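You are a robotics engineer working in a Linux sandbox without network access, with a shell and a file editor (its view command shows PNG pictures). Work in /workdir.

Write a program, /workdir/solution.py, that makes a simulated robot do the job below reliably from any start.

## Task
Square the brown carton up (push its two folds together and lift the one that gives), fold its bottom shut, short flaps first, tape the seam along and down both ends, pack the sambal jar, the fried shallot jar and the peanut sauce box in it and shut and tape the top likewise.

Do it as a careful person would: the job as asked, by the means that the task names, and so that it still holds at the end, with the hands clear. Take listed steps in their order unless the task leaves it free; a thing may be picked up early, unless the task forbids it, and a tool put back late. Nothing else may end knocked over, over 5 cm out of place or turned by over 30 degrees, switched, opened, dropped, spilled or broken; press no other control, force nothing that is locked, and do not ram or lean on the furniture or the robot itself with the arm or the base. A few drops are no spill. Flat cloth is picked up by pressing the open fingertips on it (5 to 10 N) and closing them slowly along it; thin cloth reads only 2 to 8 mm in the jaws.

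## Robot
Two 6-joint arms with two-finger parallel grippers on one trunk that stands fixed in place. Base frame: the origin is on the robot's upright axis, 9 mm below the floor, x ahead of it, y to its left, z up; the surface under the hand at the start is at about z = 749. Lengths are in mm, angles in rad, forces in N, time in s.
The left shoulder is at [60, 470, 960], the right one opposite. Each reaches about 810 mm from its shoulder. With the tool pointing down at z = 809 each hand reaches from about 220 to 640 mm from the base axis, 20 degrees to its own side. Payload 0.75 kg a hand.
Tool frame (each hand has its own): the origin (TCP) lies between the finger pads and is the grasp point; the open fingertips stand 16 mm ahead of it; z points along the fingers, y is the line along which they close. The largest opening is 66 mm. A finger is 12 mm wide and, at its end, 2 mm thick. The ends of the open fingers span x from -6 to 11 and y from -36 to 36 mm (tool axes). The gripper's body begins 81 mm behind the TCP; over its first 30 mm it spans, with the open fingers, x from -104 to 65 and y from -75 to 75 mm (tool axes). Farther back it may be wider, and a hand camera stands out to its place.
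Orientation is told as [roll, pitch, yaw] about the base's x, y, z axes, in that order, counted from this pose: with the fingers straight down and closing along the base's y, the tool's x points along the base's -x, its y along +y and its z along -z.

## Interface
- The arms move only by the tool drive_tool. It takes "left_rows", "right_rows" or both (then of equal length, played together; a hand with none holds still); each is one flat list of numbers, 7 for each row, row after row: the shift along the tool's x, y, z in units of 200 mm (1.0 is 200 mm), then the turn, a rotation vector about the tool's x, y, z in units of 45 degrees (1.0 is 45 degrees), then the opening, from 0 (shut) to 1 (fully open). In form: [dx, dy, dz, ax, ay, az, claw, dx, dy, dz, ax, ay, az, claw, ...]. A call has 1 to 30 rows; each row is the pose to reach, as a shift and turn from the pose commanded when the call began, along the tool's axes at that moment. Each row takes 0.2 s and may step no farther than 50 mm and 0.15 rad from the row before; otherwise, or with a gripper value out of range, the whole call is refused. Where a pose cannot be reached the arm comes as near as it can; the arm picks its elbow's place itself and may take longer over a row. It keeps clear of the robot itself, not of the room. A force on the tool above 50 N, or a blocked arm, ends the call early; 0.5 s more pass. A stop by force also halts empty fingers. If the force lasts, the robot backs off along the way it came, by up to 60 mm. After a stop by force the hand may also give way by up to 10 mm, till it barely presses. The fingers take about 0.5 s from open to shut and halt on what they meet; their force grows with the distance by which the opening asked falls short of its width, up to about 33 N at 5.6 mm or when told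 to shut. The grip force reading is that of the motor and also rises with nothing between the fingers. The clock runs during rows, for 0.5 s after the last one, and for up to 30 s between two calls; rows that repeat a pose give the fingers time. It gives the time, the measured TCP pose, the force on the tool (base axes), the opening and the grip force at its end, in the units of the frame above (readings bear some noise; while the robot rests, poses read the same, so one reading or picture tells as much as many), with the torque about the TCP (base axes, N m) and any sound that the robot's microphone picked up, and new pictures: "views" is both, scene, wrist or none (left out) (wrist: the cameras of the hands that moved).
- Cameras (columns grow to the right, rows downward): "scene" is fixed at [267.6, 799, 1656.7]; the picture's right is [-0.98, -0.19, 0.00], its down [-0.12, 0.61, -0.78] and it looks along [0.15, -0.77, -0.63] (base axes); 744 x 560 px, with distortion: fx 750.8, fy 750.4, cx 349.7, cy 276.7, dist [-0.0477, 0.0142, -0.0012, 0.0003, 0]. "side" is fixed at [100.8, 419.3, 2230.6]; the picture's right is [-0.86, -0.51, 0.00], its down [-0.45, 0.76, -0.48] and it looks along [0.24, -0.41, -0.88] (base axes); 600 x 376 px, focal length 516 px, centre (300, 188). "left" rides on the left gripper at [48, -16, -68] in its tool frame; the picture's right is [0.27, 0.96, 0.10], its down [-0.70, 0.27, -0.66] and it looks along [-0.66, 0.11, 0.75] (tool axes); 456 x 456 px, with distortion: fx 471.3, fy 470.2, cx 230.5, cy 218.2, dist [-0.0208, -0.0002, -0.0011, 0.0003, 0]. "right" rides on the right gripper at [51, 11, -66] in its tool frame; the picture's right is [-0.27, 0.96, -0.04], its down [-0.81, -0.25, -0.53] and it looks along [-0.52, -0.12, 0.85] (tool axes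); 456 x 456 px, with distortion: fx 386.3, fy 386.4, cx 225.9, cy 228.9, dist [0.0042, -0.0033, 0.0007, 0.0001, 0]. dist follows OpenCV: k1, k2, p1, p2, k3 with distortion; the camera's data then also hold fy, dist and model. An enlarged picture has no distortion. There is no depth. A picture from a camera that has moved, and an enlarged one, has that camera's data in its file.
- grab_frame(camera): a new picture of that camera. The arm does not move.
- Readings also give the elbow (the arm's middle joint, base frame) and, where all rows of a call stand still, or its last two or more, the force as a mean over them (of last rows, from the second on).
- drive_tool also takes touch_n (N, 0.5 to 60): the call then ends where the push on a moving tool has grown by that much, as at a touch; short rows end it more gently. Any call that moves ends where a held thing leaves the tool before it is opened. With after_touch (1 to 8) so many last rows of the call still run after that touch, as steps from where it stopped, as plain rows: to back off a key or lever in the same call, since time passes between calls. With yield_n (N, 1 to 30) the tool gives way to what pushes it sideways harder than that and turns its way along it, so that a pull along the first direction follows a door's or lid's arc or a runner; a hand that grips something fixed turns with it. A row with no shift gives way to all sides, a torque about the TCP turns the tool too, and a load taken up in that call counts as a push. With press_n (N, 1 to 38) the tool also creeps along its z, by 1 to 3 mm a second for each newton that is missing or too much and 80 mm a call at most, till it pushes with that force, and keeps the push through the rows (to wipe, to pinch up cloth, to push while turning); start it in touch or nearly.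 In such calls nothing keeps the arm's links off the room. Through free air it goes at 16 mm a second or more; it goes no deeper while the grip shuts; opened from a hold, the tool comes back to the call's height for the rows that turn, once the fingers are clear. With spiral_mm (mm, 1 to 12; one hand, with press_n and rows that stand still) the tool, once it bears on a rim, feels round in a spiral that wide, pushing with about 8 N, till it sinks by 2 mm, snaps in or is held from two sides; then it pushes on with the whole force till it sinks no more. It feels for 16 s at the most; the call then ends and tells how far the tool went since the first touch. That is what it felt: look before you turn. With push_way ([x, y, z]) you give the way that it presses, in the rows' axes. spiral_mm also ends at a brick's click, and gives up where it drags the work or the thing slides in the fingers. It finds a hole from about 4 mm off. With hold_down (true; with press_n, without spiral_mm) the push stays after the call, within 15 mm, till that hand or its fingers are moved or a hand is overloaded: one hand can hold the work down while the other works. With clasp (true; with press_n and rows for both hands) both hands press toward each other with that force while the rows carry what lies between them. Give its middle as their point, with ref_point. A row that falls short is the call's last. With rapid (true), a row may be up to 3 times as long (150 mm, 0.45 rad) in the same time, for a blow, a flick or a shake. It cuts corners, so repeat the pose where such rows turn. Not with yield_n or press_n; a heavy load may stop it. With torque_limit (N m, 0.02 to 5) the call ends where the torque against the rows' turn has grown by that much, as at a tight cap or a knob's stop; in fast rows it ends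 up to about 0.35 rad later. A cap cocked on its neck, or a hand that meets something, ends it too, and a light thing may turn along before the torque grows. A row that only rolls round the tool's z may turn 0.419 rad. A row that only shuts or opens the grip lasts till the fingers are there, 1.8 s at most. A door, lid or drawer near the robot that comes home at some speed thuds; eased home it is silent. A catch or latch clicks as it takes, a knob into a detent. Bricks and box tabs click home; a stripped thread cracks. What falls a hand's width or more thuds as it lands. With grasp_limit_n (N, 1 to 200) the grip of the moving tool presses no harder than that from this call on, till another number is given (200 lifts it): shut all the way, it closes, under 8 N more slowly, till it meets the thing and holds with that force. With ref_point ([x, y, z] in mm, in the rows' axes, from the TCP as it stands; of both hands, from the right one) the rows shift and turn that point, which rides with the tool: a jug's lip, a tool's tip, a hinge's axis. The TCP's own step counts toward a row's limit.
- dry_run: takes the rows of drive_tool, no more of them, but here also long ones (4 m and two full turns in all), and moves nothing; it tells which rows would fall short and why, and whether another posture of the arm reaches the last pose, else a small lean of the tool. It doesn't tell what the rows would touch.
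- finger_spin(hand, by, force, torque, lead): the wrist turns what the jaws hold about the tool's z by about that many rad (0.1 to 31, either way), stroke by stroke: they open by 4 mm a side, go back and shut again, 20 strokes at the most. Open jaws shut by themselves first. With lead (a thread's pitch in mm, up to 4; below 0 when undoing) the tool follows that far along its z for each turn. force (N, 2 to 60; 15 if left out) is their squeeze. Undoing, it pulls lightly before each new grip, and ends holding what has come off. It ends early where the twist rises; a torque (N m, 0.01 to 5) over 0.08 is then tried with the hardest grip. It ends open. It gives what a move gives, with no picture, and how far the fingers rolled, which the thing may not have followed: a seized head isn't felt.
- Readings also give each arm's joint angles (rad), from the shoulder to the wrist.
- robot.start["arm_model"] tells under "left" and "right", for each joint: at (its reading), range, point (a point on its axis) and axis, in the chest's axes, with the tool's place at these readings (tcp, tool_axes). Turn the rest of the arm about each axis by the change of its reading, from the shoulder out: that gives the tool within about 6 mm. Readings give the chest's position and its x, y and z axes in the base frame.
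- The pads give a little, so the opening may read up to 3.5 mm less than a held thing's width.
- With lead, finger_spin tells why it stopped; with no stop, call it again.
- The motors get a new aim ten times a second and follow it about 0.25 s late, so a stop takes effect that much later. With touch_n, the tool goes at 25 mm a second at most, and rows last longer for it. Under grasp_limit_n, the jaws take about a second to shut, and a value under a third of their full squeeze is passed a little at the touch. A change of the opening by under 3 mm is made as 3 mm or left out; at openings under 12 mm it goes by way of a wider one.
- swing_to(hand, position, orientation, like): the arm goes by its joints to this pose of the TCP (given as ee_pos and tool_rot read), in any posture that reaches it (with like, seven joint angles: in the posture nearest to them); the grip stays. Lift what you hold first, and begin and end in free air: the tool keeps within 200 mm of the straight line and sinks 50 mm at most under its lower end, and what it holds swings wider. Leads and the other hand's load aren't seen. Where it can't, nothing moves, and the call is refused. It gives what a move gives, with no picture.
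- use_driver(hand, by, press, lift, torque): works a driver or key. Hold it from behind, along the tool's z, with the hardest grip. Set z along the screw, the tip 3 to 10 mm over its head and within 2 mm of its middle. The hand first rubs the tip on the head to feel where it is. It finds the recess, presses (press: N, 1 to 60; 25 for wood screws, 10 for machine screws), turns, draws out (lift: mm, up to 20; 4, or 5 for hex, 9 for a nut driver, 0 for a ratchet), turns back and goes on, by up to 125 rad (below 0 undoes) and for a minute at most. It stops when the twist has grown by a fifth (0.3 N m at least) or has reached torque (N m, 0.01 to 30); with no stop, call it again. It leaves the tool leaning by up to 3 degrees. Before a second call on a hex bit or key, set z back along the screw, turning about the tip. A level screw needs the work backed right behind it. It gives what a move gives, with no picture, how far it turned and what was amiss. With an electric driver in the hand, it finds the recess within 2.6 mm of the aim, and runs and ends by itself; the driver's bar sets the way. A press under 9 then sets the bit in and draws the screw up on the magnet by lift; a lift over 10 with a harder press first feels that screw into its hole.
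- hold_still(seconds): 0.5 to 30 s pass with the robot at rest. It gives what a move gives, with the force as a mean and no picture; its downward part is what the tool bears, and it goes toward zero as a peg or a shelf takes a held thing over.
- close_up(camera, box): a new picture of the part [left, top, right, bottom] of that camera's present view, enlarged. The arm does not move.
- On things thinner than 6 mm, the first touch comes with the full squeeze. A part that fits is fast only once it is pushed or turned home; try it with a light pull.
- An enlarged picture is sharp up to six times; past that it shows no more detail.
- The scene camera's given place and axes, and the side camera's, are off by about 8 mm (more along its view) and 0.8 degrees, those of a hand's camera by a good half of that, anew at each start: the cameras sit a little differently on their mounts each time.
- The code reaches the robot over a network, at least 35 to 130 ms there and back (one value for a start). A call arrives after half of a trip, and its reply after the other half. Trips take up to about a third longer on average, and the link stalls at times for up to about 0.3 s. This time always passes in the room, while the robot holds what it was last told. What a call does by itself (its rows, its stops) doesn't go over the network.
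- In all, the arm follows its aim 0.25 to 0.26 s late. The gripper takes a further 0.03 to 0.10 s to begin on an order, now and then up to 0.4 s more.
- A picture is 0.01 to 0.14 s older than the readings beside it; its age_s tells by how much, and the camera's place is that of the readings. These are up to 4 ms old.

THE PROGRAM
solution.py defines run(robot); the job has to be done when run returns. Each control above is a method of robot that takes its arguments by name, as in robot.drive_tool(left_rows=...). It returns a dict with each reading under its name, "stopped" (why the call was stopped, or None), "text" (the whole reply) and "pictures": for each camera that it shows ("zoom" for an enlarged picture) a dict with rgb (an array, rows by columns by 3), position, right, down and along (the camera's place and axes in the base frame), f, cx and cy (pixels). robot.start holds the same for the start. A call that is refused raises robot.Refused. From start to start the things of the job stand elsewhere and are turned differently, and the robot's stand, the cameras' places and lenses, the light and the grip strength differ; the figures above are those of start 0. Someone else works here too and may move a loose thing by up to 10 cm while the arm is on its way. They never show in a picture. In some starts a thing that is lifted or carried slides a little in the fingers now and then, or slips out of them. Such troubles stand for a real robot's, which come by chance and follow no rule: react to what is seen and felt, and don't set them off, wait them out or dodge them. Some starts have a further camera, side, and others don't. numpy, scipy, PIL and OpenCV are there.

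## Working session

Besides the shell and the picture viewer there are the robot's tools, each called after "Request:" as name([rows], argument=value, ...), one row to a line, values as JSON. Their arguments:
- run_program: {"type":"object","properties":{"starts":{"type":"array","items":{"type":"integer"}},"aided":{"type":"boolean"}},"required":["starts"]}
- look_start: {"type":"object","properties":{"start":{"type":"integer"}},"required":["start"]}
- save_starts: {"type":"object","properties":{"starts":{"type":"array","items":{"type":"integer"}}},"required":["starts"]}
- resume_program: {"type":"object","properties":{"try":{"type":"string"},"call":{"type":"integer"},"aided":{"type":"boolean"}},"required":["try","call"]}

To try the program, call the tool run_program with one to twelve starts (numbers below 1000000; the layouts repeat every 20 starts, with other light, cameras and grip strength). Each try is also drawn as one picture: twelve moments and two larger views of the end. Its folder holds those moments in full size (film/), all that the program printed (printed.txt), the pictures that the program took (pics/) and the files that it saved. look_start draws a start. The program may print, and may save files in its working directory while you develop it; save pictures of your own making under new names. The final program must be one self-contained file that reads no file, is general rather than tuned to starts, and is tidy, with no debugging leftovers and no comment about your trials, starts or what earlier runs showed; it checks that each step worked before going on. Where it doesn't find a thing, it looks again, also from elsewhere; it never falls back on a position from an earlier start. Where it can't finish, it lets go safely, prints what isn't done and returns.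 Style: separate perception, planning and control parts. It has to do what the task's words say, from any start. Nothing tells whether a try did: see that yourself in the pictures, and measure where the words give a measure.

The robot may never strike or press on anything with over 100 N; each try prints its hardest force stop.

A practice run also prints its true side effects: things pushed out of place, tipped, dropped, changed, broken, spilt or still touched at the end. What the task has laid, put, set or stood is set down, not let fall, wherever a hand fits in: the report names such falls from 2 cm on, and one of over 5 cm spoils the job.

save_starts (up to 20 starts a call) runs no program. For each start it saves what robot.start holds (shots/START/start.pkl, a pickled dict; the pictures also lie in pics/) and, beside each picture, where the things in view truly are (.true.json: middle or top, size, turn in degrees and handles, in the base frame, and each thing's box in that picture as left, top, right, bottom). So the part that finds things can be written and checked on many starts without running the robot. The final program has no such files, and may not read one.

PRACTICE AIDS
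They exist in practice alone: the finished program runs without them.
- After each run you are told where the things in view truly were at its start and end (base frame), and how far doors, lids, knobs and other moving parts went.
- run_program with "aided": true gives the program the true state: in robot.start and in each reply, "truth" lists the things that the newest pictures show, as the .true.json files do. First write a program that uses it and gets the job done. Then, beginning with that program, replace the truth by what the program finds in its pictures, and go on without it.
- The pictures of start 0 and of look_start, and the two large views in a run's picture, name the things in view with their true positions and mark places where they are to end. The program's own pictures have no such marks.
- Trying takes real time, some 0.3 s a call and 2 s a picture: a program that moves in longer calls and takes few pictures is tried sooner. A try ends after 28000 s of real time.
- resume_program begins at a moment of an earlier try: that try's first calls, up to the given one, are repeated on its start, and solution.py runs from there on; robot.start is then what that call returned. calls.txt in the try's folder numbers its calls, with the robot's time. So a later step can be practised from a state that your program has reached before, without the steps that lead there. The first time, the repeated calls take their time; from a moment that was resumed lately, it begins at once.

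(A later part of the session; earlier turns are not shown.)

```bash
cd /workdir && cat src/c_control.py src/f_model.py
```

```text
# ======================================================================================
# Control
# ======================================================================================

class Stopped(Trouble):
    """The robot ended a move by itself."""


@dataclass
class Drive:
    """What one arm has been told."""
    goal: np.ndarray                 # the joint readings wished for
    sent: np.ndarray                 # the pose last commanded
    claw: float = 1.
    way: np.ndarray = field(default_factory=lambda: np.zeros(6))     # each joint's last direction
    trim: np.ndarray = field(default_factory=lambda: np.zeros(6))    # learned from its lag
    push: np.ndarray = field(default_factory=lambda: np.zeros(3))    # force, in N
    point: tuple = (0, 0, FINGERTIP)                                 # where on the tool it acts
    load: tuple = (0., (0, 0, 0))
    held: np.ndarray = None          # spheres that cover what it holds, in the tool's frame
    width: float = 0.                # of what it holds
    twist: float = 0.


class Rig:
    """Drives both arms along joint paths, making up for their friction and sag."""

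    ROW_TIME, MAX_ROWS = .2, 30
    PRY = (0, 3.5, 6.5, 12), rad([0, 14, 21, 28])      # how far the fingers part as a bar turns between them

    def __init__(self, robot):
        self.robot = robot
        self.reading, self.sounds = robot.start, ""
        self.arms = {h: Arm(h, robot.start) for h in HANDS}
        self.drives = {h: Drive(self.joints(h), self.arms[h].read_pose(self.reading), self.opening(h) / OPENING)
                       for h in HANDS}

    def joints(self, hand):
        return self.arms[hand].read_joints(self.reading)

    def tool(self, hand):
        return self.arms[hand].tool(self.joints(hand))

    def tips(self, hand):
        return apply(self.tool(hand), FINGERTIP * UP)

    def goal(self, hand):
        return self.arms[hand].tool(self.drives[hand].goal)

    def lag(self, hand):
        """How far the tool is from where it is wished."""
        return self.tips(hand) - apply(self.goal(hand), FINGERTIP * UP)

    def opening(self, hand):
        return float(np.clip(self.reading[hand + "_opening"], 0, OPENING))

    def wait(self, seconds):
        self.reading = self.robot.hold_still(seconds=seconds)

    def _command(self, hand, q):
        """The pose to command so that the joints come to read q."""
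        arm, drive = self.arms[hand], self.drives[hand]
        step = q - drive.goal
        drive.way = np.clip(drive.way + step / .002, -1, 1)
        drive.trim = drive.trim * np.exp(-np.abs(step).max() / .6)
        drive.goal = q
        torque = arm.weight_torque(q, drive.load)
        ahead = drive.way * (arm.FRICTION + arm.LOAD_FRICTION * np.abs(torque)) - arm.SAG * torque + drive.trim
        if drive.push.any():
            ahead += arm.levers(q, drive.point) @ drive.push / arm.STIFFNESS
        return arm.tool(np.clip(q + ahead, arm.low + .003, arm.high - .003), ideal=True)

    def _send(self, rows, **options):
        """Play rows of (pose, claw) for each hand, splitting steps and calls that are too long."""
        played = {h: [(self.drives[h].sent, None)] for h in rows}
        for row in zip(*rows.values()):
            last = [played[h][-1][0] for h in rows]
            parts = 1 + int(max(max(np.divide(gap(a, b), (48, .145))) for a, (b, _) in zip(last, row)))
            for hand, a, (b, claw) in zip(rows, last, row):
                played[hand] += [(blend(a, b, (i + 1) / parts), claw) for i in range(parts)]
        count = len(next(iter(played.values()))) - 1
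        for chunk in np.array_split(np.arange(1, count + 1), -(-count // self.MAX_ROWS)):
            arguments = {}
            for hand in rows:
                back, flat = inv(self.drives[hand].sent), []
                for pose, claw in (played[hand][i] for i in chunk):
                    step = back @ pose
                    flat += [*(step[:3, 3] / 200), *(logm(step[:3, :3]) / rad(45)), claw]
                    self.drives[hand].sent, self.drives[hand].claw = pose, claw
                arguments[hand + "_rows"] = [float(v) for v in flat]
            self.reading = self.robot.drive_tool(**arguments, **options)
            self.sounds += str(self.reading.get("heard") or "")
            short = [line for line in self.reading["text"].splitlines() if "out of reach" in line]
            if self.reading["stopped"] or short:
                for hand in rows:
                    self.restart(hand, known=bool(self.reading["stopped"]))
                raise Stopped(self.reading["stopped"] or short[0])

    def restart(self, hand, known=False):
        """Go on from where an arm has come to rest; unless its commanded pose is known to be that, command it anew."""
        arm, drive = self.arms[hand], self.drives[hand]
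        drive.goal, drive.sent = self.joints(hand), arm.read_pose(self.reading)
        drive.way, drive.trim, drive.push = np.zeros(6), np.zeros(6), np.zeros(3)
        if not known:
            self.swing(hand, drive.goal)

    def swing(self, hand, q):
        """Take an arm by its joints to a posture close by; tells whether the robot did."""
        drive = self.drives[hand]
        before, pose = drive.goal, self._command(hand, q)
        try:
            self.reading = self.robot.swing_to(
                hand=hand, position=pose[:3, 3].tolist(), like=np.insert(q * self.arms[hand].sign, 2, 0).tolist(),
                orientation=Rotation.from_matrix(pose[:3, :3] @ TOOL_DOWN).as_euler("xyz").tolist())
        except self.robot.Refused:
            drive.goal = before
            return False
        drive.sent = pose
        if self.reading["stopped"]:
            self.restart(hand, known=True)
            raise Stopped(self.reading["stopped"])
        return True

    def traverse(self, hand, path, speed):
        """Follow a joint path through free air. Rows cannot take the wrist through straight, so there it swings."""
        bent = np.flatnonzero(np.abs(path[:, 4]) > .16)
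        bent = np.unique(np.r_[0, bent, len(path) - 1])
        first = 0
        for a, b in itertools.pairwise(bent):
            if b > a + 1 or path[a, 4] * path[b, 4] < 0:
                if a > first:
                    self.play({hand: path[first:a + 1]}, speed)
                first = b if self.swing(hand, path[b]) else a
        if first < len(path) - 1:
            self.play({hand: path[first:]}, speed)

    def play(self, paths, speed=150., push=None, opening=None, **options):
        """Move along joint paths (of equal length if both hands move), starting and ending gently.

        On the way, the force with which a hand pushes changes to the one given for it in push,
        and the fingers go to the opening, if one is given.
        """
        effort = 0
        for hand, path in paths.items():
            poses = self.arms[hand].tool(path)
            distance, angle = gap(poses[:-1], poses[1:])
            turn = np.maximum(angle, .6 * np.abs(np.diff(path, axis=0)).max(1))
            effort = np.maximum(effort, np.maximum(distance / speed, turn / min(.65, speed / 180)))
        clock = np.r_[0, np.cumsum(effort + 1e-6)]
        forces = {h: (self.drives[h].push, (push or {}).get(h, self.drives[h].push)) for h in paths}
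        count = int(np.ceil(max(clock[-1] / self.ROW_TIME, *(norm(b - a) / 4 for a, b in forces.values())))) + 2
        pace = np.minimum(np.minimum(np.arange(1, count + 1), np.arange(count, 0, -1)), 3)
        times = np.cumsum(pace) / pace.sum() * clock[-1]
        rows = {h: [] for h in paths}
        for hand, path in paths.items():
            samples = np.array([np.interp(times, clock, column) for column in np.transpose(path)]).T
            drive = self.drives[hand]
            claws = np.interp(times, clock[[0, -1]], (drive.claw, drive.claw if opening is None else opening / OPENING))
            for q, drive.push, claw in zip(samples, np.linspace(*forces[hand], count + 1)[1:], claws):
                rows[hand].append((self._command(hand, q), claw))
        self._send(rows, **options)

    def lines(self, ways):
        """Joint paths of equal length that take each hand straight through its poses."""
        legs = {h: [self.drives[h].goal[None]] for h in ways}
        for poses in zip(*ways.values(), strict=True):
            found = [self.arms[h].follow(legs[h][-1][-1], [pose]) for h, pose in zip(ways, poses)]
            for hand, path in zip(ways, found):
                if path is None:
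                    raise Trouble(f"a way of the {hand} hand is out of its reach")
            share = np.linspace(0, 1, max(map(len, found)))[1:]
            for hand, path in zip(ways, found):
                legs[hand].append(np.array([np.interp(share, np.linspace(0, 1, len(path)), c) for c in path.T]).T)
        return {h: np.concatenate(leg) for h, leg in legs.items()}

    def move(self, ways, speed=100., settle=False, **options):
        """Take each hand straight to a pose, or through a list of poses."""
        self.play(self.lines({h: w if isinstance(w, list) else [w] for h, w in ways.items()}), speed, **options)
        if settle:
            self.settle(*ways)

    def move_by(self, hand, step, speed=100., **options):
        self.move({hand: shift(step) @ self.goal(hand)}, speed, **options)

    def press(self, forces):
        """Change the force with which hands push, where they are."""
        self.play({h: np.array([self.drives[h].goal] * 2) for h in forces}, push=forces)

    def settle(self, *hands, within=1.2):
        """In free air, work off what the joints still lag."""
        for _ in range(4):
            rows = {}
            for hand in hands:
                drive = self.drives[hand]
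                distance, angle = gap(self.tool(hand), self.goal(hand))
                if max(distance, 150 * angle) > within:
                    lag = drive.goal - self.joints(hand)
                    off = np.abs(lag) > .0012
                    drive.trim = np.clip(drive.trim + .85 * lag * off, -.05, .05)
                    drive.way = np.where(off, np.sign(lag), drive.way)
                    rows[hand] = [(self._command(hand, drive.goal), drive.claw)] * 2
            if not rows:
                return
            self._send(rows)

    def relax(self, *hands):
        self.press({hand: np.zeros(3) for hand in hands})

    def _fingers(self, hand, opening, force, rows):
        self._send({hand: [(self.drives[hand].sent, opening / OPENING)] * rows}, grasp_limit_n=force)

    def open(self, hand, opening):
        if abs(opening - self.drives[hand].claw * OPENING) > 1:
            self._fingers(hand, opening, 200, 4)

    def grip(self, hand, force=200):
        """Shut the fingers with at most a force; gives the width of what they hold."""
        self._fingers(hand, 0, force, 8)
        return self.opening(hand)

    def take(self, hand, spheres, mass, balance, point):
        """From now on a hand bears a thing: its spheres, mass, centre of mass and the point at which it pushes."""
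        drive, back = self.drives[hand], inv(self.goal(hand))
        drive.held = np.c_[apply(back, spheres[:, :3]), spheres[:, 3]]
        drive.load, drive.point, drive.width = (mass, apply(back, balance)), apply(back, point), self.opening(hand)

    def holds(self, hand):
        return self.drives[hand].held is not None and self.opening(hand) > self.drives[hand].width - 8

    def twist(self, hand):
        """How far a held thing has given way about the tool's z, as told by how far it pries the fingers apart."""
        drive, R = self.drives[hand], self.tool(hand)[:3, :3]
        mass, balance = drive.load
        pushed, weighed = np.cross(drive.point, -drive.push @ R)[2], np.cross(balance, -9.81 * mass * UP @ R)[2]
        way = pushed if abs(pushed) > 300 else drive.twist if abs(drive.twist) > .04 else pushed + weighed
        drive.twist = np.sign(way) * np.interp(self.opening(hand) - drive.width, *self.PRY)
        return drive.twist

    def release(self, hand, opening):
        drive = self.drives[hand]
        drive.held, drive.load, drive.point = None, Drive.load, Drive.point
        self.relax(hand)
        self.open(hand, opening)

# ======================================================================================
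# Models of the things
# ======================================================================================

SIDES = (X, Y, -X, -Y)                       # outward from a carton's walls; even ones are short
END = {"left": -1, "right": 1}               # the end of the carton at which each hand works
FAR, NEAR = 1, 3                             # its long sides, as it stands before the robot
UPPER, LOWER = 0, 1
JARS, BOX = ("sambal jar", "fried shallot jar"), "peanut sauce box"      # the jar with the redder lid first


@dataclass
class Carton:
    """The carton as a tube. Its frame lies in its middle, with x along its length and z along the tube.

    flaps holds how far each flap is folded in, at the +z end and at the -z end; skew is how
    far the short walls lean toward +x from the wall at -y.
    """
    pose: np.ndarray
    flaps: np.ndarray = field(default_factory=lambda: np.zeros((2, 4)))
    skew: float = 0.

    BOARD, FLAP = 3.6, 71.2
    HALF = vec(101.8, 71.8, 0)               # to the middle of the board
    HINGE = (44.2, 48.)                      # along z, for short and long flaps
    SPAN = (67.2, 97.3)                      # half of their widths
    OUTER = vec(103.6, 73.6, 50.)            # half of its size when shut
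    RIM = HINGE[1] + FLAP

    @classmethod
    def lying(cls, base, skew):
        """The tube on a long wall, given a level frame on the table under that wall's middle."""
        return cls(base @ shift(cls.OUTER[1] * UP) @ spin(0, np.pi / 2), skew=skew)

    def base(self, table):
        return planar(*self.pose[:2, 3], table, heading(self.pose[:, 0]))

    def standing(self):
        return self.pose[2, 2] > .7

    def folded(self):
        """Whether the upper short flaps lie under the long ones, which spring half open till they are taped."""
        return (self.flaps[UPPER] > rad([65, 30, 65, 30])).all()

    def shut(self, end):
        return self.flaps[end].min() > rad(80)

    def turned_over(self):
        """The same carton with its frame's z toward its other end."""
        return Carton(self.pose @ spin(0, np.pi), self.flaps[::-1, [0, 3, 2, 1]])

    def wall(self, side):
        """Frame in the middle of a wall, with x outward and z along the tube."""
        shear = np.array([[1, np.sin(self.skew), 0], [0, np.cos(self.skew), 0], [0, 0, 1]])
        foot = -self.HALF * Y
        middle = foot + shear @ (SIDES[side] * self.HALF - foot)
        return self.pose @ planar(*middle, heading(SIDES[side]) - (0 if side % 2 else self.skew))

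    def flap(self, side, angle=None, end=UPPER):
        """Frame in the middle of a flap's hinge, with x out of its outer face and z along the flap."""
        angle = self.flaps[end, side] if angle is None else angle
        return self.wall(side) @ spin(0, end * np.pi) @ shift(0, 0, self.HINGE[side % 2]) @ spin(1, -angle)

    def panels(self):
        """Its four walls and eight flaps."""
        half = self.BOARD / 2
        walls = [Box(self.wall(s), vec(half, self.HALF[1 - s % 2], self.HINGE[s % 2])) for s in range(4)]
        return walls + [Box.spanning((-half, -self.SPAN[s % 2], 0), (half, self.SPAN[s % 2], self.FLAP), self.flap(s, end=e))
                        for e in (UPPER, LOWER) for s in range(4)]

    def bounds(self):
        corners = apply(inv(self.pose), np.concatenate([panel.corners() for panel in self.panels()]))
        return Box.spanning(corners.min(0), corners.max(0), self.pose)


@dataclass
class Good:
    """A jar or box to be packed. Its frame lies under its middle, with x along a box's long side."""
    name: str
    pose: np.ndarray
    size: np.ndarray
    round: bool

    LID = .85                        # of a jar's width

    def box(self):
        return Box(self.pose @ shift(self.size[2] / 2 * UP), self.size / 2)

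    def spheres(self):
        radius = self.size[1] / 2 + 5
        ends = vec(0, 0, self.size[2] / 2 - 20) if self.round else vec(self.size[0] / 2 - 20, 0, 0)
        return np.c_[apply(self.box().pose, [-ends, ends]), [radius, radius]]


@dataclass
class Gun:
    """The tape gun. As it lies on its side, its frame is under its middle, with x from handle to head."""
    pose: np.ndarray

    ROLLER, ROLLER_RADIUS = vec(141.5, -49.5, 29), 12.
    ROLL, ROLL_RADIUS = vec(36, 9.5, 0), 54.
    TAPE = 48.                       # its width
    MASS, BALANCE = .4, vec(25, 0, 29)
    GRASP = tips_at(vec(-38, -18, 22), TOOL_DOWN)

    def boxes(self):
        spans = [((-18, -45, 0), (90, 64, 56)), ((80, -62, 0), (154, -10, 58)), ((-153, -30, 0), (-18, -6, 46))]
        return [Box.spanning(*span, self.pose) for span in spans]

    def spheres(self):
        spheres = np.r_[[(*(self.ROLL + 32 * along(a) + 29 * UP), 30) for a in np.arange(8) * np.pi / 4],
                        *[beads((135, -42, z, 20), (105, -28, z, 22), 2) for z in (14, 44)],
                        beads((-140, -18, 29, 20), (-30, -18, 29, 20), 6)]
        return np.c_[apply(self.pose, spheres[:, :3]), spheres[:, 3]]


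def inside(corner, points):
    """How far points lie inside the table's edges that meet in its near left corner."""
    return (apply(inv(corner), points)[..., :2] * [1, -1]).min(-1)


@dataclass
class Scene:
    """What is known of the table and the things on it."""
    table: float
    fixtures: list                   # boxes round what is to be left alone
    carton: Carton = None
    gun: Gun = None
    goods: dict = field(default_factory=dict)
    packed: list = field(default_factory=list)
    corner: np.ndarray = None        # frame in the table's near left corner
    gun_home: np.ndarray = None      # where the gun lay when it was first taken
    in_hand: str = None

    def loose_goods(self):
        return [good for name, good in self.goods.items() if name not in self.packed]

    def boxes(self, *but):
        but = (*but, self.in_hand)
        things = {name: [good.box()] for name, good in self.goods.items()}
        things["table"] = [Box.spanning((150, -1200, 0), (1500, 900, self.table))]
        things["carton"] = self.carton.panels() if self.carton else []
        things["gun"] = self.gun.boxes() if self.gun else []
        return self.fixtures + [box for name, boxes in things.items() if name not in but for box in boxes]
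```

```bash
cd /workdir && cat src/g_route.py; cat tmp/f5.py; cat tmp/why.py; cat exp/real.py
```

```text
# ======================================================================================
# Planning: clearance and routes through free air
# ======================================================================================

TRUNK = Box.spanning((-400, -700, 0), (182, 700, 838))
ROOM = [TRUNK,
        Box.spanning((-900, -2000, 0), (-130, 2000, 3000)),
        Box.spanning((-900, -2000, 1480), (2000, 2000, 3000)),
        Box.spanning((-900, -2000, 0), (2000, -870, 3000)),
        Box.spanning((-900, 870, 0), (2000, 2000, 3000)),
        Box.spanning((780, -2000, 0), (2000, 2000, 3000)),
        Box.spanning((710, -2000, 1000), (2000, 2000, 3000))]
# Until the table is surveyed, the arms keep high over it, and higher still over its back.
TABLE_HEIGHT = 741.
UNSURVEYED = [Box.spanning((150, -1200, 0), (1500, 900, 850)), Box.spanning((620, -800, 0), (1500, 400, 1040))]
# The parts of the table (middle, half widths) in which things are looked for.
GOODS_AREA, GUN_AREA = ((470, 120), (290, 420)), ((460, -520), (290, 420))
# Places (x, y) at which the hands look in the survey, and the headings of their looks in degrees.
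SURVEY = {"left": [(350, 420, 20), (560, 420, 50), (600, 240, -20), (430, 80, -40)],
          "right": [(420, -640, -20), (600, -380, 0), (580, -120, 40)]}


class Space:
    """What one arm has to keep clear of: boxes, and the other arm in a posture."""

    ARM_GAP = 15.

    def __init__(self, rig, hand, boxes, other=None, opening=None, held=None):
        self.arm, drive, rest = rig.arms[hand], rig.drives[hand], rig.drives[OTHER[hand]]
        self.boxes = ROOM + list(boxes)
        self.opening = rig.opening(hand) if opening is None else opening
        self.held = drive.held if held is None else held
        centres, radii = rig.arms[OTHER[hand]].spheres(rest.goal if other is None else other,
                                                       rig.opening(OTHER[hand]), rest.held)
        self.other = centres[0], radii + self.ARM_GAP

    def clearances(self, postures):
        """For each posture, how far each of the arm's spheres is from anything."""
        centres, radii = self.arm.spheres(postures, self.opening, self.held)
        others, sizes = self.other
        square = (centres ** 2).sum(-1)[..., None] - 2 * centres @ others.T + (others ** 2).sum(-1)
        nearest = (np.sqrt(np.maximum(square, 0)) - sizes).min(-1)
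        for box in self.boxes:
            nearest = np.minimum(nearest, box.distance(centres))
        return nearest - radii

    def clearance(self, postures):
        return self.clearances(postures).min()

    def rate(self, poses, room=20.):
        """How well the arm can go through some poses (up to 1; below 0, not at all), and in which posture it begins.

        The rating falls near the joints' ends and with less room than this round the arm.
        """
        best = (-np.inf, None)
        for q in self.arm.postures(poses[0]):
            path = self.arm.follow(q, poses[1:], 30.)
            if path is not None and self.arm.unfolded(path).all():
                ease = min(self.arm.leeway(path).min() / .3, self.clearance(path) / room, 1)
                if ease * (1 if q[4] > 0 else .7) > best[0]:
                    best = (ease * (1 if q[4] > 0 else .7), q)
        return best

    def route(self, start, goal, margin=25.):
        """A joint path that keeps the margin, or near its ends as much as they have themselves."""
        ends = np.array([start, goal])
        at_ends = self.clearances(ends)
        places = self.arm.spheres(ends, self.opening, self.held)[0]
        weights = vec(600, 600, 450, 250, 300, 150) + (0 if self.held is None else 100)

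        def line(a, b):
            return np.linspace(a, b, int(norm((b - a) * weights) / 22) + 2)

        def free(a, b):
            path = line(a, b)
            for postures in (path[4::8], path):
                if len(postures):
                    centres = self.arm.spheres(postures, self.opening, self.held)[0]
                    need = np.minimum(*(c - 1.5 + .2 * norm(centres - p) for c, p in zip(at_ends, places)))
                    if (self.clearances(postures) < np.minimum(need, margin)).any():
                        return False
                    if not self.arm.unfolded(postures).all():
                        return False
            return True

        corners = [start, goal] if free(start, goal) else self._search(start, goal, free, weights)
        return np.concatenate([line(a, b) for a, b in itertools.pairwise(corners)])

    def _search(self, start, goal, free, weights):
        """Corners of a free path, from two random trees grown toward each other."""
        random = np.random.default_rng(0)
        spread = vec(.5, .7, .7, .8, .7, .6)
        low = np.maximum(np.minimum(start, goal) - spread, np.maximum(self.arm.low + .05, [-9, -9, .4, -9, -9, -9]))
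        high = np.minimum(np.maximum(start, goal) + spread, self.arm.high - .05)
        low[4] = max(low[4], min(.25, start[4], goal[4]))
        trees = [[[start]], [[goal]]]
        for tree in trees:
            pose = self.arm.tool(tree[0][0])
            for away, distance in itertools.product((UP, -pose[:3, 2]), (50, 120)):
                q = self.arm.joints(shift(distance * away) @ pose, tree[0][0])
                if q is not None and free(tree[0][0], q):
                    tree.append(tree[0] + [q])

        def nearest(tree, q):
            return min(tree, key=lambda branch: norm((branch[-1] - q) * weights))

        for turn in range(2500):
            target = random.uniform(low, high)
            branch = nearest(trees[turn % 2], target)
            q = branch[-1] + (target - branch[-1]) * min(1, random.uniform(40, 300) / norm((target - branch[-1]) * weights))
            if not free(branch[-1], q):
                continue
            trees[turn % 2].append(branch + [q])
            meeting = nearest(trees[1 - turn % 2], q)
            if free(q, meeting[-1]):
                corners = (branch + [q] + meeting[::-1])[::-1 if turn % 2 else 1]
                for _ in range(50):
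                    (i, a), (j, b) = (divmod(t, 1) for t in np.sort(random.uniform(0, len(corners) - 1, 2)))
                    i, j = int(i), int(j)
                    a, b = (corners[k] + t * (corners[k + 1] - corners[k]) for k, t in ((i, a), (j, b)))
                    if i < j and free(a, b):
                        corners = corners[:i + 1] + [a, b] + corners[j + 1:]
                return corners
        raise Trouble(f"the {self.arm.hand} arm finds no free way")


def travel(rig, hand, posture, boxes, speed=220.):
    """Take an arm through free air to a posture."""
    if np.abs(posture - rig.drives[hand].goal).max() > 1e-3:
        rig.traverse(hand, Space(rig, hand, boxes).route(rig.drives[hand].goal, posture), speed)


def viewpoint(cameras, space, target, ray, distance):
    """A free posture in which a hand's camera looks at a point, about along a ray and from a distance, or None."""
    random, arm = np.random.default_rng(0), space.arm
    back, upright = inv(cameras.mount(arm.hand)), UP + unit(level(target - arm.shoulder))
    for spread in np.linspace(0, 1, 600):
        look = unit(ray + .4 * spread * random.normal(size=3))
        camera = frame(aim(look, y=upright + 8 * spread * random.normal(size=3)),
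                       target - distance * (1 + .2 * spread * random.normal()) * look)
        q = arm.joints(camera @ spin(0, -.1) @ back)
        if q is not None and arm.leeway(q) > .12 and abs(q[3]) < 1.9 and arm.unfolded(q) and space.clearance(q) > 40:
            return q
    return None


def viewpoints(cameras, space, target, seed, count=60):
    """Random free postures in which a hand's camera looks at a point from above."""
    random, arm, found = np.random.default_rng(seed), space.arm, []
    back = inv(cameras.mount(arm.hand))
    for _ in range(60 * count):
        ray = unit(random.normal(size=3))
        if ray[2] > -.55:
            continue
        camera = frame(aim(ray, x=random.normal(size=3)), target - random.uniform(330, 560) * ray)
        q = arm.joints(camera @ spin(0, -.1) @ back)
        if q is not None and arm.leeway(q) > .12 and abs(q[3]) < 1.7 and abs(q[5]) < 2.2 \
                and arm.unfolded(q) and space.clearance(q) > 45:
            found.append(q)
            if len(found) == count:
                break
    return np.reshape(found, (-1, 6))


def most_varied(postures, count, first):
    """Some postures that differ most from each other, in an order that keeps the ways short."""
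    weights = vec(1.5, 1.5, 1.5, 1, 1.5, .7)
    chosen = list(postures[:1])
    while len(chosen) < min(count, len(postures)):
        chosen.append(max(postures, key=lambda q: norm((np.array(chosen) - q) * weights).min()))
    tour = [first]
    while chosen:
        tour.append(chosen.pop(int(np.argmin(norm(np.array(chosen) - tour[-1])))))
    return tour[1:]

import sys; sys.argv=sys.argv[:1]; exec(open('/workdir/tmp/why.py').read())
rs=np.random.default_rng(0)
for k in range(8):
    j=fetch('/workdir/runs/'+('062_start29/state617.pkl' if k%2 else '062_start34/state270.pkl'),R())[0]; c=j.scene.carton; d=rs.uniform(-1,1,3)*(k>1)
    c.pose=shift(10*d[0],10*d[1],0)@station(TAPING,c.pose[2,3])@spin(2,rad(4*d[2])); LOG.clear()
    try: j.skills.tape_seam(); m='ok'
    except Trouble as e: m=str(e)
    s,r,st=LOG[-1]; P=inv(c.pose)@r.poses[1]; print(ints(d*(10,10,4)),m,round(r.rating,2),ints(apply(P,16*UP)),round(deg(heading(P[:,2]))))
    if m!='ok' or r.rating<1: why(*LOG[-1])
__name__='x'; exec(open('/workdir/tmp/mock.py').read())
def refix(job,run):
    d=fetch(glob.glob(f'/workdir/runs/{run}/see*fixtures.pkl')[-1]); job.scene.fixtures=find_fixtures(d['views'],*d['more'])
LOG=[]; _br=best_reach
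def best_reach(space,ways,room=20.):
    r=_br(space,ways,room); LOG.append((space,r,[f.name for f in traceback.extract_stack()[-4:-1]])); return r
def why(space,r,st):
    if r.posture is None: print(st,space.arm.hand,'no posture',ints(r.poses[0][:3,3]),ints(r.poses[-1][:3,3])); return
    path=space.arm.follow(r.posture,r.poses[1:],30.); C=space.clearances(path); i,j=np.unravel_index(C.argmin(),C.shape); c,rr=space.arm.spheres(path,space.opening,space.held)
    b=min(space.boxes,key=lambda b:b.distance(c[i,j]))
    print(st,space.arm.hand,f'{r.rating:.2f} leeway {space.arm.leeway(path).min():.2f} clear {C.min():.0f} at {i}/{len(path)} sphere',ints(c[i,j]),rr[j],'tool',ints(apply(inv(space.arm.tool(path[i])),c[i,j])),'box',ints(b.pose[:3,3]),ints(b.half),round(b.distance(c[i,j])-rr[j]))
if len(sys.argv)>1:
  for path in sys.argv[2:]:
    job,i,n,T=fetch('/workdir/runs/'+path,R())
    if path<'057': refix(job,path.split('/')[0])
    LOG.clear(); m=mock(job,i); print(path,m,[(g.name[:4],ints(g.pose[:2,3]),round(deg(heading(g.pose[:,0])))) for g in job.scene.goods.values()])
    if m!='ok':
        for x in LOG[-int(sys.argv[1]):]: why(*x)
def note(eyes,kind,V,*more):
    tap=eyes.rig.robot; keep(f'see{tap.n:03}_{kind}',dict(views=V,scene=eyes.scene,off=getattr(eyes,'off',np.eye(4)),truth=tap.truth,true=tap.K,more=more,n=tap.n))
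def terr(eyes,t):
    tap=eyes.rig.robot; off=getattr(eyes,'off',np.eye(4))
    if t is None: return 'NONE'
    if not tap.truth: return ints(t.pose[:3,3])
    if isinstance(t,Carton): K=tap.K; return f'e{ints((t.pose-off@K.pose)[:3,3])} y{deg(wrap(heading(t.pose[:,0])-heading(K.pose[:,0]))):.0f} s{deg(t.skew-K.skew):.0f} f{ints(deg(t.flaps[0]-K.flaps[0]))}'
    return min((ints(t.pose[:2,3]-apply(off,g['centre'])[:2]) for n,g in tap.truth.items() if n in GOODS+('red tape gun',)),key=lambda s:norm(vec(*eval(s))))
def spy(eyes):
    G=globals(); tap=eyes.rig.robot; last=[0]; su=surest
    def s2(sight,things,enough): r=su(sight,things,enough); last[0]=max([sight.agreement(t) for t in things]+[0]); return r
    G['surest']=s2
    fr=find_roller
    def fr2(v,g):
        r=fr(v,g); D=true_gun_in_hand(tap); note(eyes,'roller',[v],g,D); print(f'  [{tap.n}] roller',r,D and ints(apply(D[0],Gun.ROLLER)-Gun.ROLLER),f='see.txt'); return r
    G['find_roller']=fr2
    def wrapf(name):
        f=G[name]
        def g(*a,**k):
            a=(*a,*k.values())
            V=a[0].views if name=='find_near' else a[1] if name=='calibrate' else a[0]; t0=time.process_time()
            if name not in('find_jars','find_box','find_gun') or eyes.scene.corner is not None: note(eyes,name[5:],V,*(a[1:] if name!='calibrate' else (a[0],a[2])),*([a[0].others] if name=='find_near' else []))
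            r=f(*a); dt=time.process_time()-t0; cams=''.join(v.camera[0 if v.camera in HANDS else 1] for v in V)
            if name=='calibrate':
                if tap.truth: eyes.off=shift(r[0][:3,3]-(tap.K.base(tap.truth['sambal jar']['foot_top_z'][0])@shift(70,0,0))[:3,3])
                print('calibrated',len(r[1]),len(V),ints(getattr(eyes,'off',np.eye(4))[:3,3]))
            elif name!='find_fixtures': print(f'  [{tap.n}] {name} {cams} {type(a[1]).__name__[:4]} {last[0]:.2f}',[terr(eyes,t) for t in (r if isinstance(r,list) else [r])],f'{dt:.0f}s',f='see.txt')
            return r
        G[name]=g
    for name in('calibrate','find_near','find_jars','find_box','find_gun','find_carton','find_fixtures'): wrapf(name)
def run(robot):
    tap=Tap(robot)
    if RESUME: job,i,tap.n,T=fetch('/workdir/runs/'+RESUME,tap); tap.truth={**T,**{k:dict(t,n=tap.n) for k,t in tap.truth.items()}}; job.rig.reading=robot.start; tap.K=tap.K or job.scene.carton
    else: job,i=Job(tap),0
    tap.rig=job.rig; spy(job.eyes)
    for i,(name,done,act) in list(enumerate(job.steps()))[i:STOP]:
        t0=time.time(); n0=tap.n; s0=len(job.rig.sounds)
        def logged():
            keep(f'state{tap.n}',(job,i,tap.n,tap.truth))
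            try: act()
            except Trouble as e: print(f'  @{tap.n}',[(f.name,f.lineno) for f in traceback.extract_tb(e.__traceback__)[2:5]],cstate(tap)); raise
        try: job.achieve(name,done,logged)
        except Exception as e:
            print(f'{n0}-{tap.n} {name} FAILED',repr(e),[(f.name,f.lineno) for f in traceback.extract_tb(e.__traceback__)[2:]],cstate(tap)); keep('fail',(job,i,tap.n,tap.truth))
            for c in job.eyes.cameras.wide: tap.grab_frame(camera=c)
            return
        S=job.rig.sounds
        print(f'{n0}-{tap.n} {act.__name__} {time.time()-t0:.0f}s',cstate(tap) if 1<i<11 else '',things(tap) if i in(8,) else '',f"rips {S.count('rip')} snaps {S.count('snap')}" if 'tape its' in name else '')
```

```bash
cd /workdir && cat src/e2_wire.py; cat tmp/mock.py; cat tmp/ed.py
```

```text
# ======================================================================================
# Perception: finding things by their edges
# ======================================================================================

def placed(pose, edges):
    """Edges are rows of a point, a tangent and the outward normals of the two faces that meet there."""
    edges = edges @ pose[:3, :3].T
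    edges[:, 0] += pose[:3, 3]
    return edges


@functools.cache
def cube_edges(counts):
    axes, rows = np.eye(3), []
    for i, a, b in itertools.product(range(3), (-1, 1), (-1, 1)):
        first, second = a * axes[i - 1], b * axes[i - 2]
        rows += [[first + second + t * axes[i], axes[i], first, second] for t in np.linspace(-1, 1, 2 * counts[i] + 1)[1::2]]
    return np.array(rows)


def box_edges(box, counts):
    edges = cube_edges(tuple(counts)).copy()
    edges[:, 0] *= box.half
    return placed(box.pose, edges)


def ring_edges(pose, centre, radius, count, top=True):
    """The rim of an upright cylinder's top, or else of its foot."""
    out = spin(2, np.arange(count) * 2 * np.pi / count)[:, :3, 0]
    return placed(pose, np.stack([centre + radius * out, np.cross(UP, out), out, 0 * out + UP if top else out], 1))


class Wire:
    """Points on a thing's edges."""

    def __init__(self, thing):
        pose, self.solids = thing.pose, []
        if isinstance(thing, Carton):
            self.solids = thing.panels()
            parts = [box_edges(panel, (panel.half / 7).astype(int)) for panel in self.solids]
            for end, side in np.argwhere(np.abs(thing.flaps) < .4):      # an unbent crease hardly shows
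                flap = 4 + 4 * end + side
                for part, sign in ((parts[side], 1), (parts[flap], -1)):
                    part[(sign * part[:, 2:] @ self.solids[flap].pose[:3, 2]).max(1) > .7, 2:] = 0
            for flap in (4 + FAR, 4 + NEAR) if thing.shut(UPPER) else ():  # the tape's edges show instead of the seam
                tip = self.solids[flap].pose[:3, 2]
                parts[flap][(parts[flap][:, 2:] @ tip).max(1) > .7, 0] -= Gun.TAPE / 2 * tip
        elif isinstance(thing, Gun):
            self.solids = [Box(pose @ shift(Gun.ROLL + 29 * UP), vec(45, 45, 24))]
            parts = [ring_edges(pose, Gun.ROLL + 54 * UP, Gun.ROLL_RADIUS, 36),
                     ring_edges(pose, Gun.ROLL + 55 * UP, 37, 28),
                     ring_edges(pose, Gun.ROLLER + 26 * UP, Gun.ROLLER_RADIUS, 10),
                     box_edges(Box.spanning((-153, -28.5, 13), (-22, -7, 44), pose), (14, 2, 0))]
        elif thing.round:
            lid, height = thing.LID * thing.size[0] / 2, thing.size[2]
            parts = [ring_edges(pose, height * UP, lid, 32), ring_edges(pose, (height - 13.5) * UP, lid, 20, top=False)]
        else:
            parts = [box_edges(thing.box(), (10, 6, 4))]
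        edges = np.concatenate(parts)
        self.points, self.tangents, self.faces = edges[:, 0], edges[:, 1], edges[:, 2:]

    def seen(self, view, others=()):
        """Which points neither the thing itself nor some other boxes hide."""
        seen = (np.einsum("nfk,nk->nf", self.faces, unit(view.eye - self.points)) > .1).any(1)
        for box in (*self.solids, *others):
            seen &= ~box.hides(self.points + .4 * self.faces.sum(1), view.eye)
        return seen


def moved(thing, x, y, yaw):
    return replace(thing, pose=shift(x, y, 0) @ about(thing.pose[:3, 3], yaw * UP) @ thing.pose)


class Sight:
    """Some views of a place, in which things are looked for. Boxes round other things may be given."""

    def __init__(self, views, place, others=()):
        self.views, self.others, self.fields = views, others, {}
        self.pixels = [norm(view.eye - place) / view.focal[0] for view in views]

    def _field(self, index, cell):
        if (index, cell) not in self.fields:
            view, scale = self.views[index], min(1, self.pixels[index] / cell)
            tones, room = (cv2.resize(image, None, fx=scale, fy=scale, interpolation=cv2.INTER_AREA)
                           for image in (view.tones(.5), np.float32(view.room > 1)))
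            self.fields[index, cell] = edge_directions(tones, room > .99, .9), scale
        return self.fields[index, cell]

    def _likeness(self, index, wire, cell, offsets, every=1):
        """For each offset of a wire, how much of it lies on edges of a view, at a coarseness (mm)."""
        view = self.views[index]
        seen = np.flatnonzero(wire.seen(view, self.others))[::every]
        if not len(seen):
            return np.zeros(len(offsets))
        x, y = view.outline(wire.points[seen], wire.tangents[seen])[1].T
        directions, scale = self._field(index, cell)
        found = sample(directions, (view.project(wire.points[seen] + offsets[:, None]) + .5) * scale - .5)
        return (found * np.c_[x * x - y * y, 2 * x * y]).sum((1, 2))

    def likeness(self, thing, cell, toll=0.):
        """How much of a thing's edges the views have, less a toll for each edge point that they should show."""
        wire = Wire(thing)
        return sum(self._likeness(index, wire, cell, np.zeros((1, 3)))[0] - toll * self._shown(index, wire)
                   for index in range(len(self.views)))

    def _shown(self, index, wire):
        return (wire.seen(self.views[index], self.others) & self.views[index].shows(wire.points, 4)).sum()

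    def agreement(self, thing):
        """How well (up to 1) a thing's edges lie on those of the views; little, if few of them are shown."""
        wire, total, shown = Wire(thing), 0, 0
        for index, view in enumerate(self.views):
            slack = np.array(list(itertools.product((-1.2, 0, 1.2), repeat=2))) @ view.pose[:3, :2].T
            total += self._likeness(index, wire, 1.2, slack).max()
            shown += self._shown(index, wire)
        return total / max(shown, 24)

    def candidates(self, thing, half, yaws, cell, count):
        """The likeliest places for a thing within some half widths of where it is, turned by one of some angles."""
        offsets = Plan(np.zeros(3), half, 1.5 * cell).points.reshape(-1, 3)
        wires = [Wire(moved(thing, 0, 0, yaw)) for yaw in yaws]
        scores = np.array([sum(self._likeness(index, wire, cell, offsets, 1 + len(wire.points) // 400)
                               for index in range(len(self.views))) for wire in wires])
        best, found = scores.max(0), []
        for _ in range(count):
            k = best.argmax()
            found.append(moved(thing, *offsets[k, :2], yaws[scores[:, k].argmax()]))
            best[norm(offsets - offsets[k]) < 5 * cell] = -np.inf
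        return found

    def fit(self, make, doubt, reaches=(6, 4, 2.5, 2)):
        """The thing, made from unknowns with some doubt about zero, whose edges lie best on those of the views.

        Each view may be off by a little on its own.
        """
        count, scale = len(doubt), np.r_[doubt, [1.5] * 2 * len(self.views)]
        unknowns = 0 * scale

        def shifted(points, v):
            return [points + view.pose[:3, :2] @ step for view, step in zip(self.views, v[count:].reshape(-1, 2))]

        def misses(v):
            each = zip(found, shifted(Wire(make(v[:count])).points, v), self.pixels)
            return np.concatenate([edges.misses(points) * min(1, pixel / .7) for edges, points, pixel in each])

        for reach in reaches:
            wire = Wire(make(unknowns[:count]))
            found = [Edges(view, points, wire.tangents, max(2, round(reach / pixel)), wire.seen(view, self.others))
                     for view, points, pixel in zip(self.views, shifted(wire.points, unknowns), self.pixels)]
            tight = np.r_[doubt, scale[count:] * min(1, (2.5 / reach) ** 3)]
            unknowns, _ = solve(misses, unknowns, tight, reach / 4, mean=0 * scale, rounds=1)
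        return make(unknowns[:count])


def surest(sight, things, enough):
    """The thing that agrees best with the views, or None if it does not agree well enough."""
    score, thing = max(((sight.agreement(thing), thing) for thing in things), key=lambda pair: pair[0], default=(0, None))
    return thing if score > enough else None


def redness(views, jar):
    lid = apply(jar.pose, jar.size[2] * UP)
    return np.median([sample(view.tones(2), view.project(lid))[1] for view in views if view.shows(lid)] or [0])


def fit_good(sight, good, doubt=3.):
    """A good fitted to the views, with some doubt (mm) about its size."""
    def make(v):
        wider = good.size * [1, 1, 0] * v[3] / good.size[1]
        return replace(moved(good, v[0], v[1], 0 if good.round else v[2]), size=good.size + wider + v[4] * UP)
    return sight.fit(make, vec(10, 10, .2, doubt, doubt), (4, 3, 2, 2))


def find_jars(views, place, half):
    """Jars within some half widths of a place on the table, the surest first."""
    sight, found = Sight(views, place), []
    for height in (70, 75, 80):
        jar = Good("jar", shift(place), vec(54, 54, height), True)
        found += [fit_good(sight, there) for there in sight.candidates(jar, half, [0], 2.6, 4)]
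    jars = []
    for score, jar in sorted(((sight.agreement(jar), jar) for jar in found), key=lambda pair: -pair[0]):
        if score > .58 and all(gap(jar.pose, other.pose)[0] > 45 for other in jars):
            jars.append(jar)
    return jars


def find_box(views, place, half):
    """The green box within some half widths of a place on the table, or None."""
    plan, green = Plan(place + 25 * UP, half, 5.), 0
    for view in views:
        _, red, yellow = np.moveaxis(view.tones(1), -1, 0)
        mask = np.float32((red < -.25) & (yellow > 0) & (view.room > 0))
        green = green + np.sqrt(cv2.GaussianBlur(plan.draw(view, mask), (0, 0), 5))
    place = plan.points.reshape(-1, 3)[np.argmax(green)] - 25 * UP
    sight, found = Sight(views, place), []
    box = Good(BOX, shift(place), vec(85, 50, 40), False)
    for rough in sight.candidates(box, (36, 36), rad(np.arange(0, 180, 6)), 3, 2):
        for wider, higher in itertools.product((.94, 1, 1.06), (.95, 1.05)):
            sized = replace(rough, size=box.size * [wider, wider, higher])
            found.append(fit_good(sight, sight.candidates(sized, (12, 12), rad([-3, 0, 3]), 2, 1)[0]))
    return surest(sight, found, .6)


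def fit_gun(sight, gun):
    return sight.fit(lambda v: moved(gun, *v), vec(10, 10, .1))


def find_gun(views, place, half):
    """The tape gun, found by its roll within some half widths of a place on the table, or None."""
    plan = Plan(place + 55 * UP, half, 3.)
    rims = np.concatenate([ring_edges(np.eye(4), 0, radius, 48) for radius in (37, Gun.ROLL_RADIUS)])
    _, roll, _ = plan.match(sum(plan.edge_field(view, 3) for view in views), edge_pattern(rims[:, 0], rims[:, 1]), [0])
    sight = Sight(views, roll[:3, 3])
    guns = [Gun(roll @ spin(2, yaw) @ shift(-Gun.ROLL - 55 * UP)) for yaw in rad(np.arange(0, 360, 2))]
    return surest(sight, [fit_gun(sight, max(guns, key=lambda gun: sight.likeness(gun, 3)))], .65)


def find_roller(view, gun):
    """How far a hanging gun's roller is off along the gun's x and z, by the tape round it as seen from ahead; or None."""
    down, across = np.mgrid[-50:51, -75:76]
    points = apply(gun.pose, Gun.ROLLER + np.dstack([down, 0 * down, across]))
    warmth, shown = sample(view.tones(1) @ WARMTH, view.project(points)), view.shows(points)
    if not shown.any():
        return None
    tape = np.sign(warmth - np.percentile(warmth[shown], [40, 95]).mean()) * shown
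    band = np.where((np.abs(across) <= Gun.TAPE / 2) & (down <= Gun.ROLLER_RADIUS), 1, -1)[25:-25, 40:-40]
    _, score, _, (column, row) = cv2.minMaxLoc(cv2.matchTemplate(np.float32(tape), np.float32(band), cv2.TM_CCORR))
    return vec(row - 25, 0, column - 40) if score > .5 * band.size else None


def fit_carton(sight, carton):
    """The carton fitted to the views: its place and, as far as they are free, its skew and its upper flaps."""
    def make(v):
        return replace(moved(carton, *v[:3]), skew=carton.skew + v[3], flaps=carton.flaps + [v[4:], np.zeros(4)])
    stiff = carton.skew > rad(80) or carton.shut(UPPER)
    return sight.fit(make, np.r_[10, 10, .1, vec(.05, .1, .1, .1, .1) * (.02 if stiff else 1)], (7, 5, 3, 2, 2))


def reshaped(sight, carton):
    """The carton in the shape that suits the views best: lying, with any skew; standing, with its upper flaps at any angle."""
    def best(shapes):
        return max([carton, *shapes], key=lambda shape: sight.likeness(shape, 2, .15) + 8 * (shape is carton))

    if not carton.standing():
        return best(replace(carton, skew=skew) for skew in rad(np.arange(-44, 90, 3)))
    for side in (FAR, NEAR, 0, 2):
        this = np.outer([1, 0], np.arange(4) == side)
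        carton = best(replace(carton, flaps=np.where(this, angle, carton.flaps)) for angle in rad(np.arange(-90, 91, 5)))
    return carton


def find_carton(views, guesses, others):
    """The carton at or near one of some guesses of its state, or None."""
    sight = Sight(views, guesses[0].bounds().pose[:3, 3], others)

    def search(shapes, half, yaws, count):
        return [fit_carton(sight, sight.candidates(rough, (6, 6), rad([-1.5, 0, 1.5]), 2, 1)[0])
                for shape in shapes for rough in sight.candidates(shape, (half, half), rad(yaws), 4, count)]

    found = search(guesses, 12, np.arange(-6, 7, 2), 1)
    if not surest(sight, found, .5):
        skewed = [] if guesses[-1].standing() else [replace(guesses[-1], skew=skew) for skew in rad(np.arange(-15, 80, 15))]
        found += search(guesses + skewed, 120, np.arange(-30, 31, 3), 2)
    return surest(sight, [fit_carton(sight, reshaped(sight, max(found, key=sight.agreement)))], .37)


def tape_contrast(views, carton):
    """Along the upper seam and down both ends, how much warmer the tape's way looks than the board beside it."""
    x, _, z = Carton.OUTER
    places = [(vec(along_seam, 0, z), UP) for along_seam in range(-90, 91, 20)]
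    places += [(vec(end * x, 0, height), end * X) for end in (-1, 1) for height in (40, 24, 8)]
    points, normals = np.swapaxes(places, 0, 1)
    points, contrast = apply(carton.pose, points + np.multiply.outer([[-12, 12], [-42, 42]], Y)[:, :, None]), 0
    for view in views:
        tape, board = sample(view.tones(2) @ WARMTH, view.project(points)).mean(1)
        facing = (unit(view.eye - points[0, 0]) * (normals @ carton.pose[:3, :3].T)).sum(1) > .2
        contrast = np.maximum(contrast, (tape - board) * (facing & view.shows(points).all((0, 1))))
    return contrast


def find_near(sight, thing):
    """A thing of known size and shape within a centimetre or so of where it is thought to be, or None."""
    round_jar = isinstance(thing, Good) and thing.round
    rough = sight.candidates(thing, (15, 15), [0] if round_jar else rad([-4, -2, 0, 2, 4]), 2, 2)
    doubt = vec(10, 10, 1e-4 if round_jar else .1)
    return surest(sight, [sight.fit(lambda v: moved(there, *v), doubt, (4, 3, 2, 2)) for there in rough], .44)
"""offline dry run with a perfect robot and a world that follows the plans: python3 tmp/mock.py RUN/stateN.pkl ..."""
exec(open('/workdir/tmp/t2.py').read()); os.chdir('/tmp/mock')
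Rig.joints=lambda s,h: s.drives[h].goal
Rig.opening=lambda s,h: s.drives[h].claw*66 or s.w.get(h,0)
def _grip(s,h,force=200): s.drives[h].claw=0; s.w[h]=21 if force==200 else 44; return s.w[h]
def _open(s,h,o): s.drives[h].claw=o/66; s.w[h]=0
Rig.grip=_grip; Rig.open=_open; Rig.w={}
Rig.lag=lambda s,h: vec(0,0,4*('depth' in sys._getframe(1).f_locals))
class R:
    Refused=KeyError
    def __getattr__(s,n): return lambda **k: dict(stopped=None,text='',heard='rip')
Eyes._confirm=lambda s,n,t,v:t
for n in('find_box','find_jars','find_gun','find_packed','find_carton'): setattr(Eyes,n,lambda *a:None)
Eyes.check_hold=lambda s,*a:Gun.GRASP
Eyes._overview=lambda *a:[]; Cameras.take=lambda *a:None
def mock(job,a=0,b=None):
    for name,done,act in job.steps()[a:b]:
        try:
            for k in range(4):
                if not done(): act()
            assert done()
        except Exception as e: return f'FAIL {name} {e!r} {[(f.name,f.lineno) for f in traceback.extract_tb(e.__traceback__)[1:]]}'
    return 'ok'
if __name__=='__main__':
  for path in sys.argv[1:]:
    job,i,n,T=fetch('/workdir/runs/'+path,R()); t0=time.time(); print(path,mock(job,i),round(time.time()-t0))
def sub(p,a,b,n=1):
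    p='/workdir/src/'+p+'.py' if '/' not in p else p; s=open(p).read(); assert s.count(a)>=1,(p,a); open(p,'w').write(s.replace(a,b) if n==0 else s.replace(a,b,n))
def cut(p,a,b,new):
    p='/workdir/src/'+p+'.py'; s=open(p).read(); i=s.index(a); j=s.index(b,i) if b else len(s); open(p,'w').write(s[:i]+new+s[j:])
```

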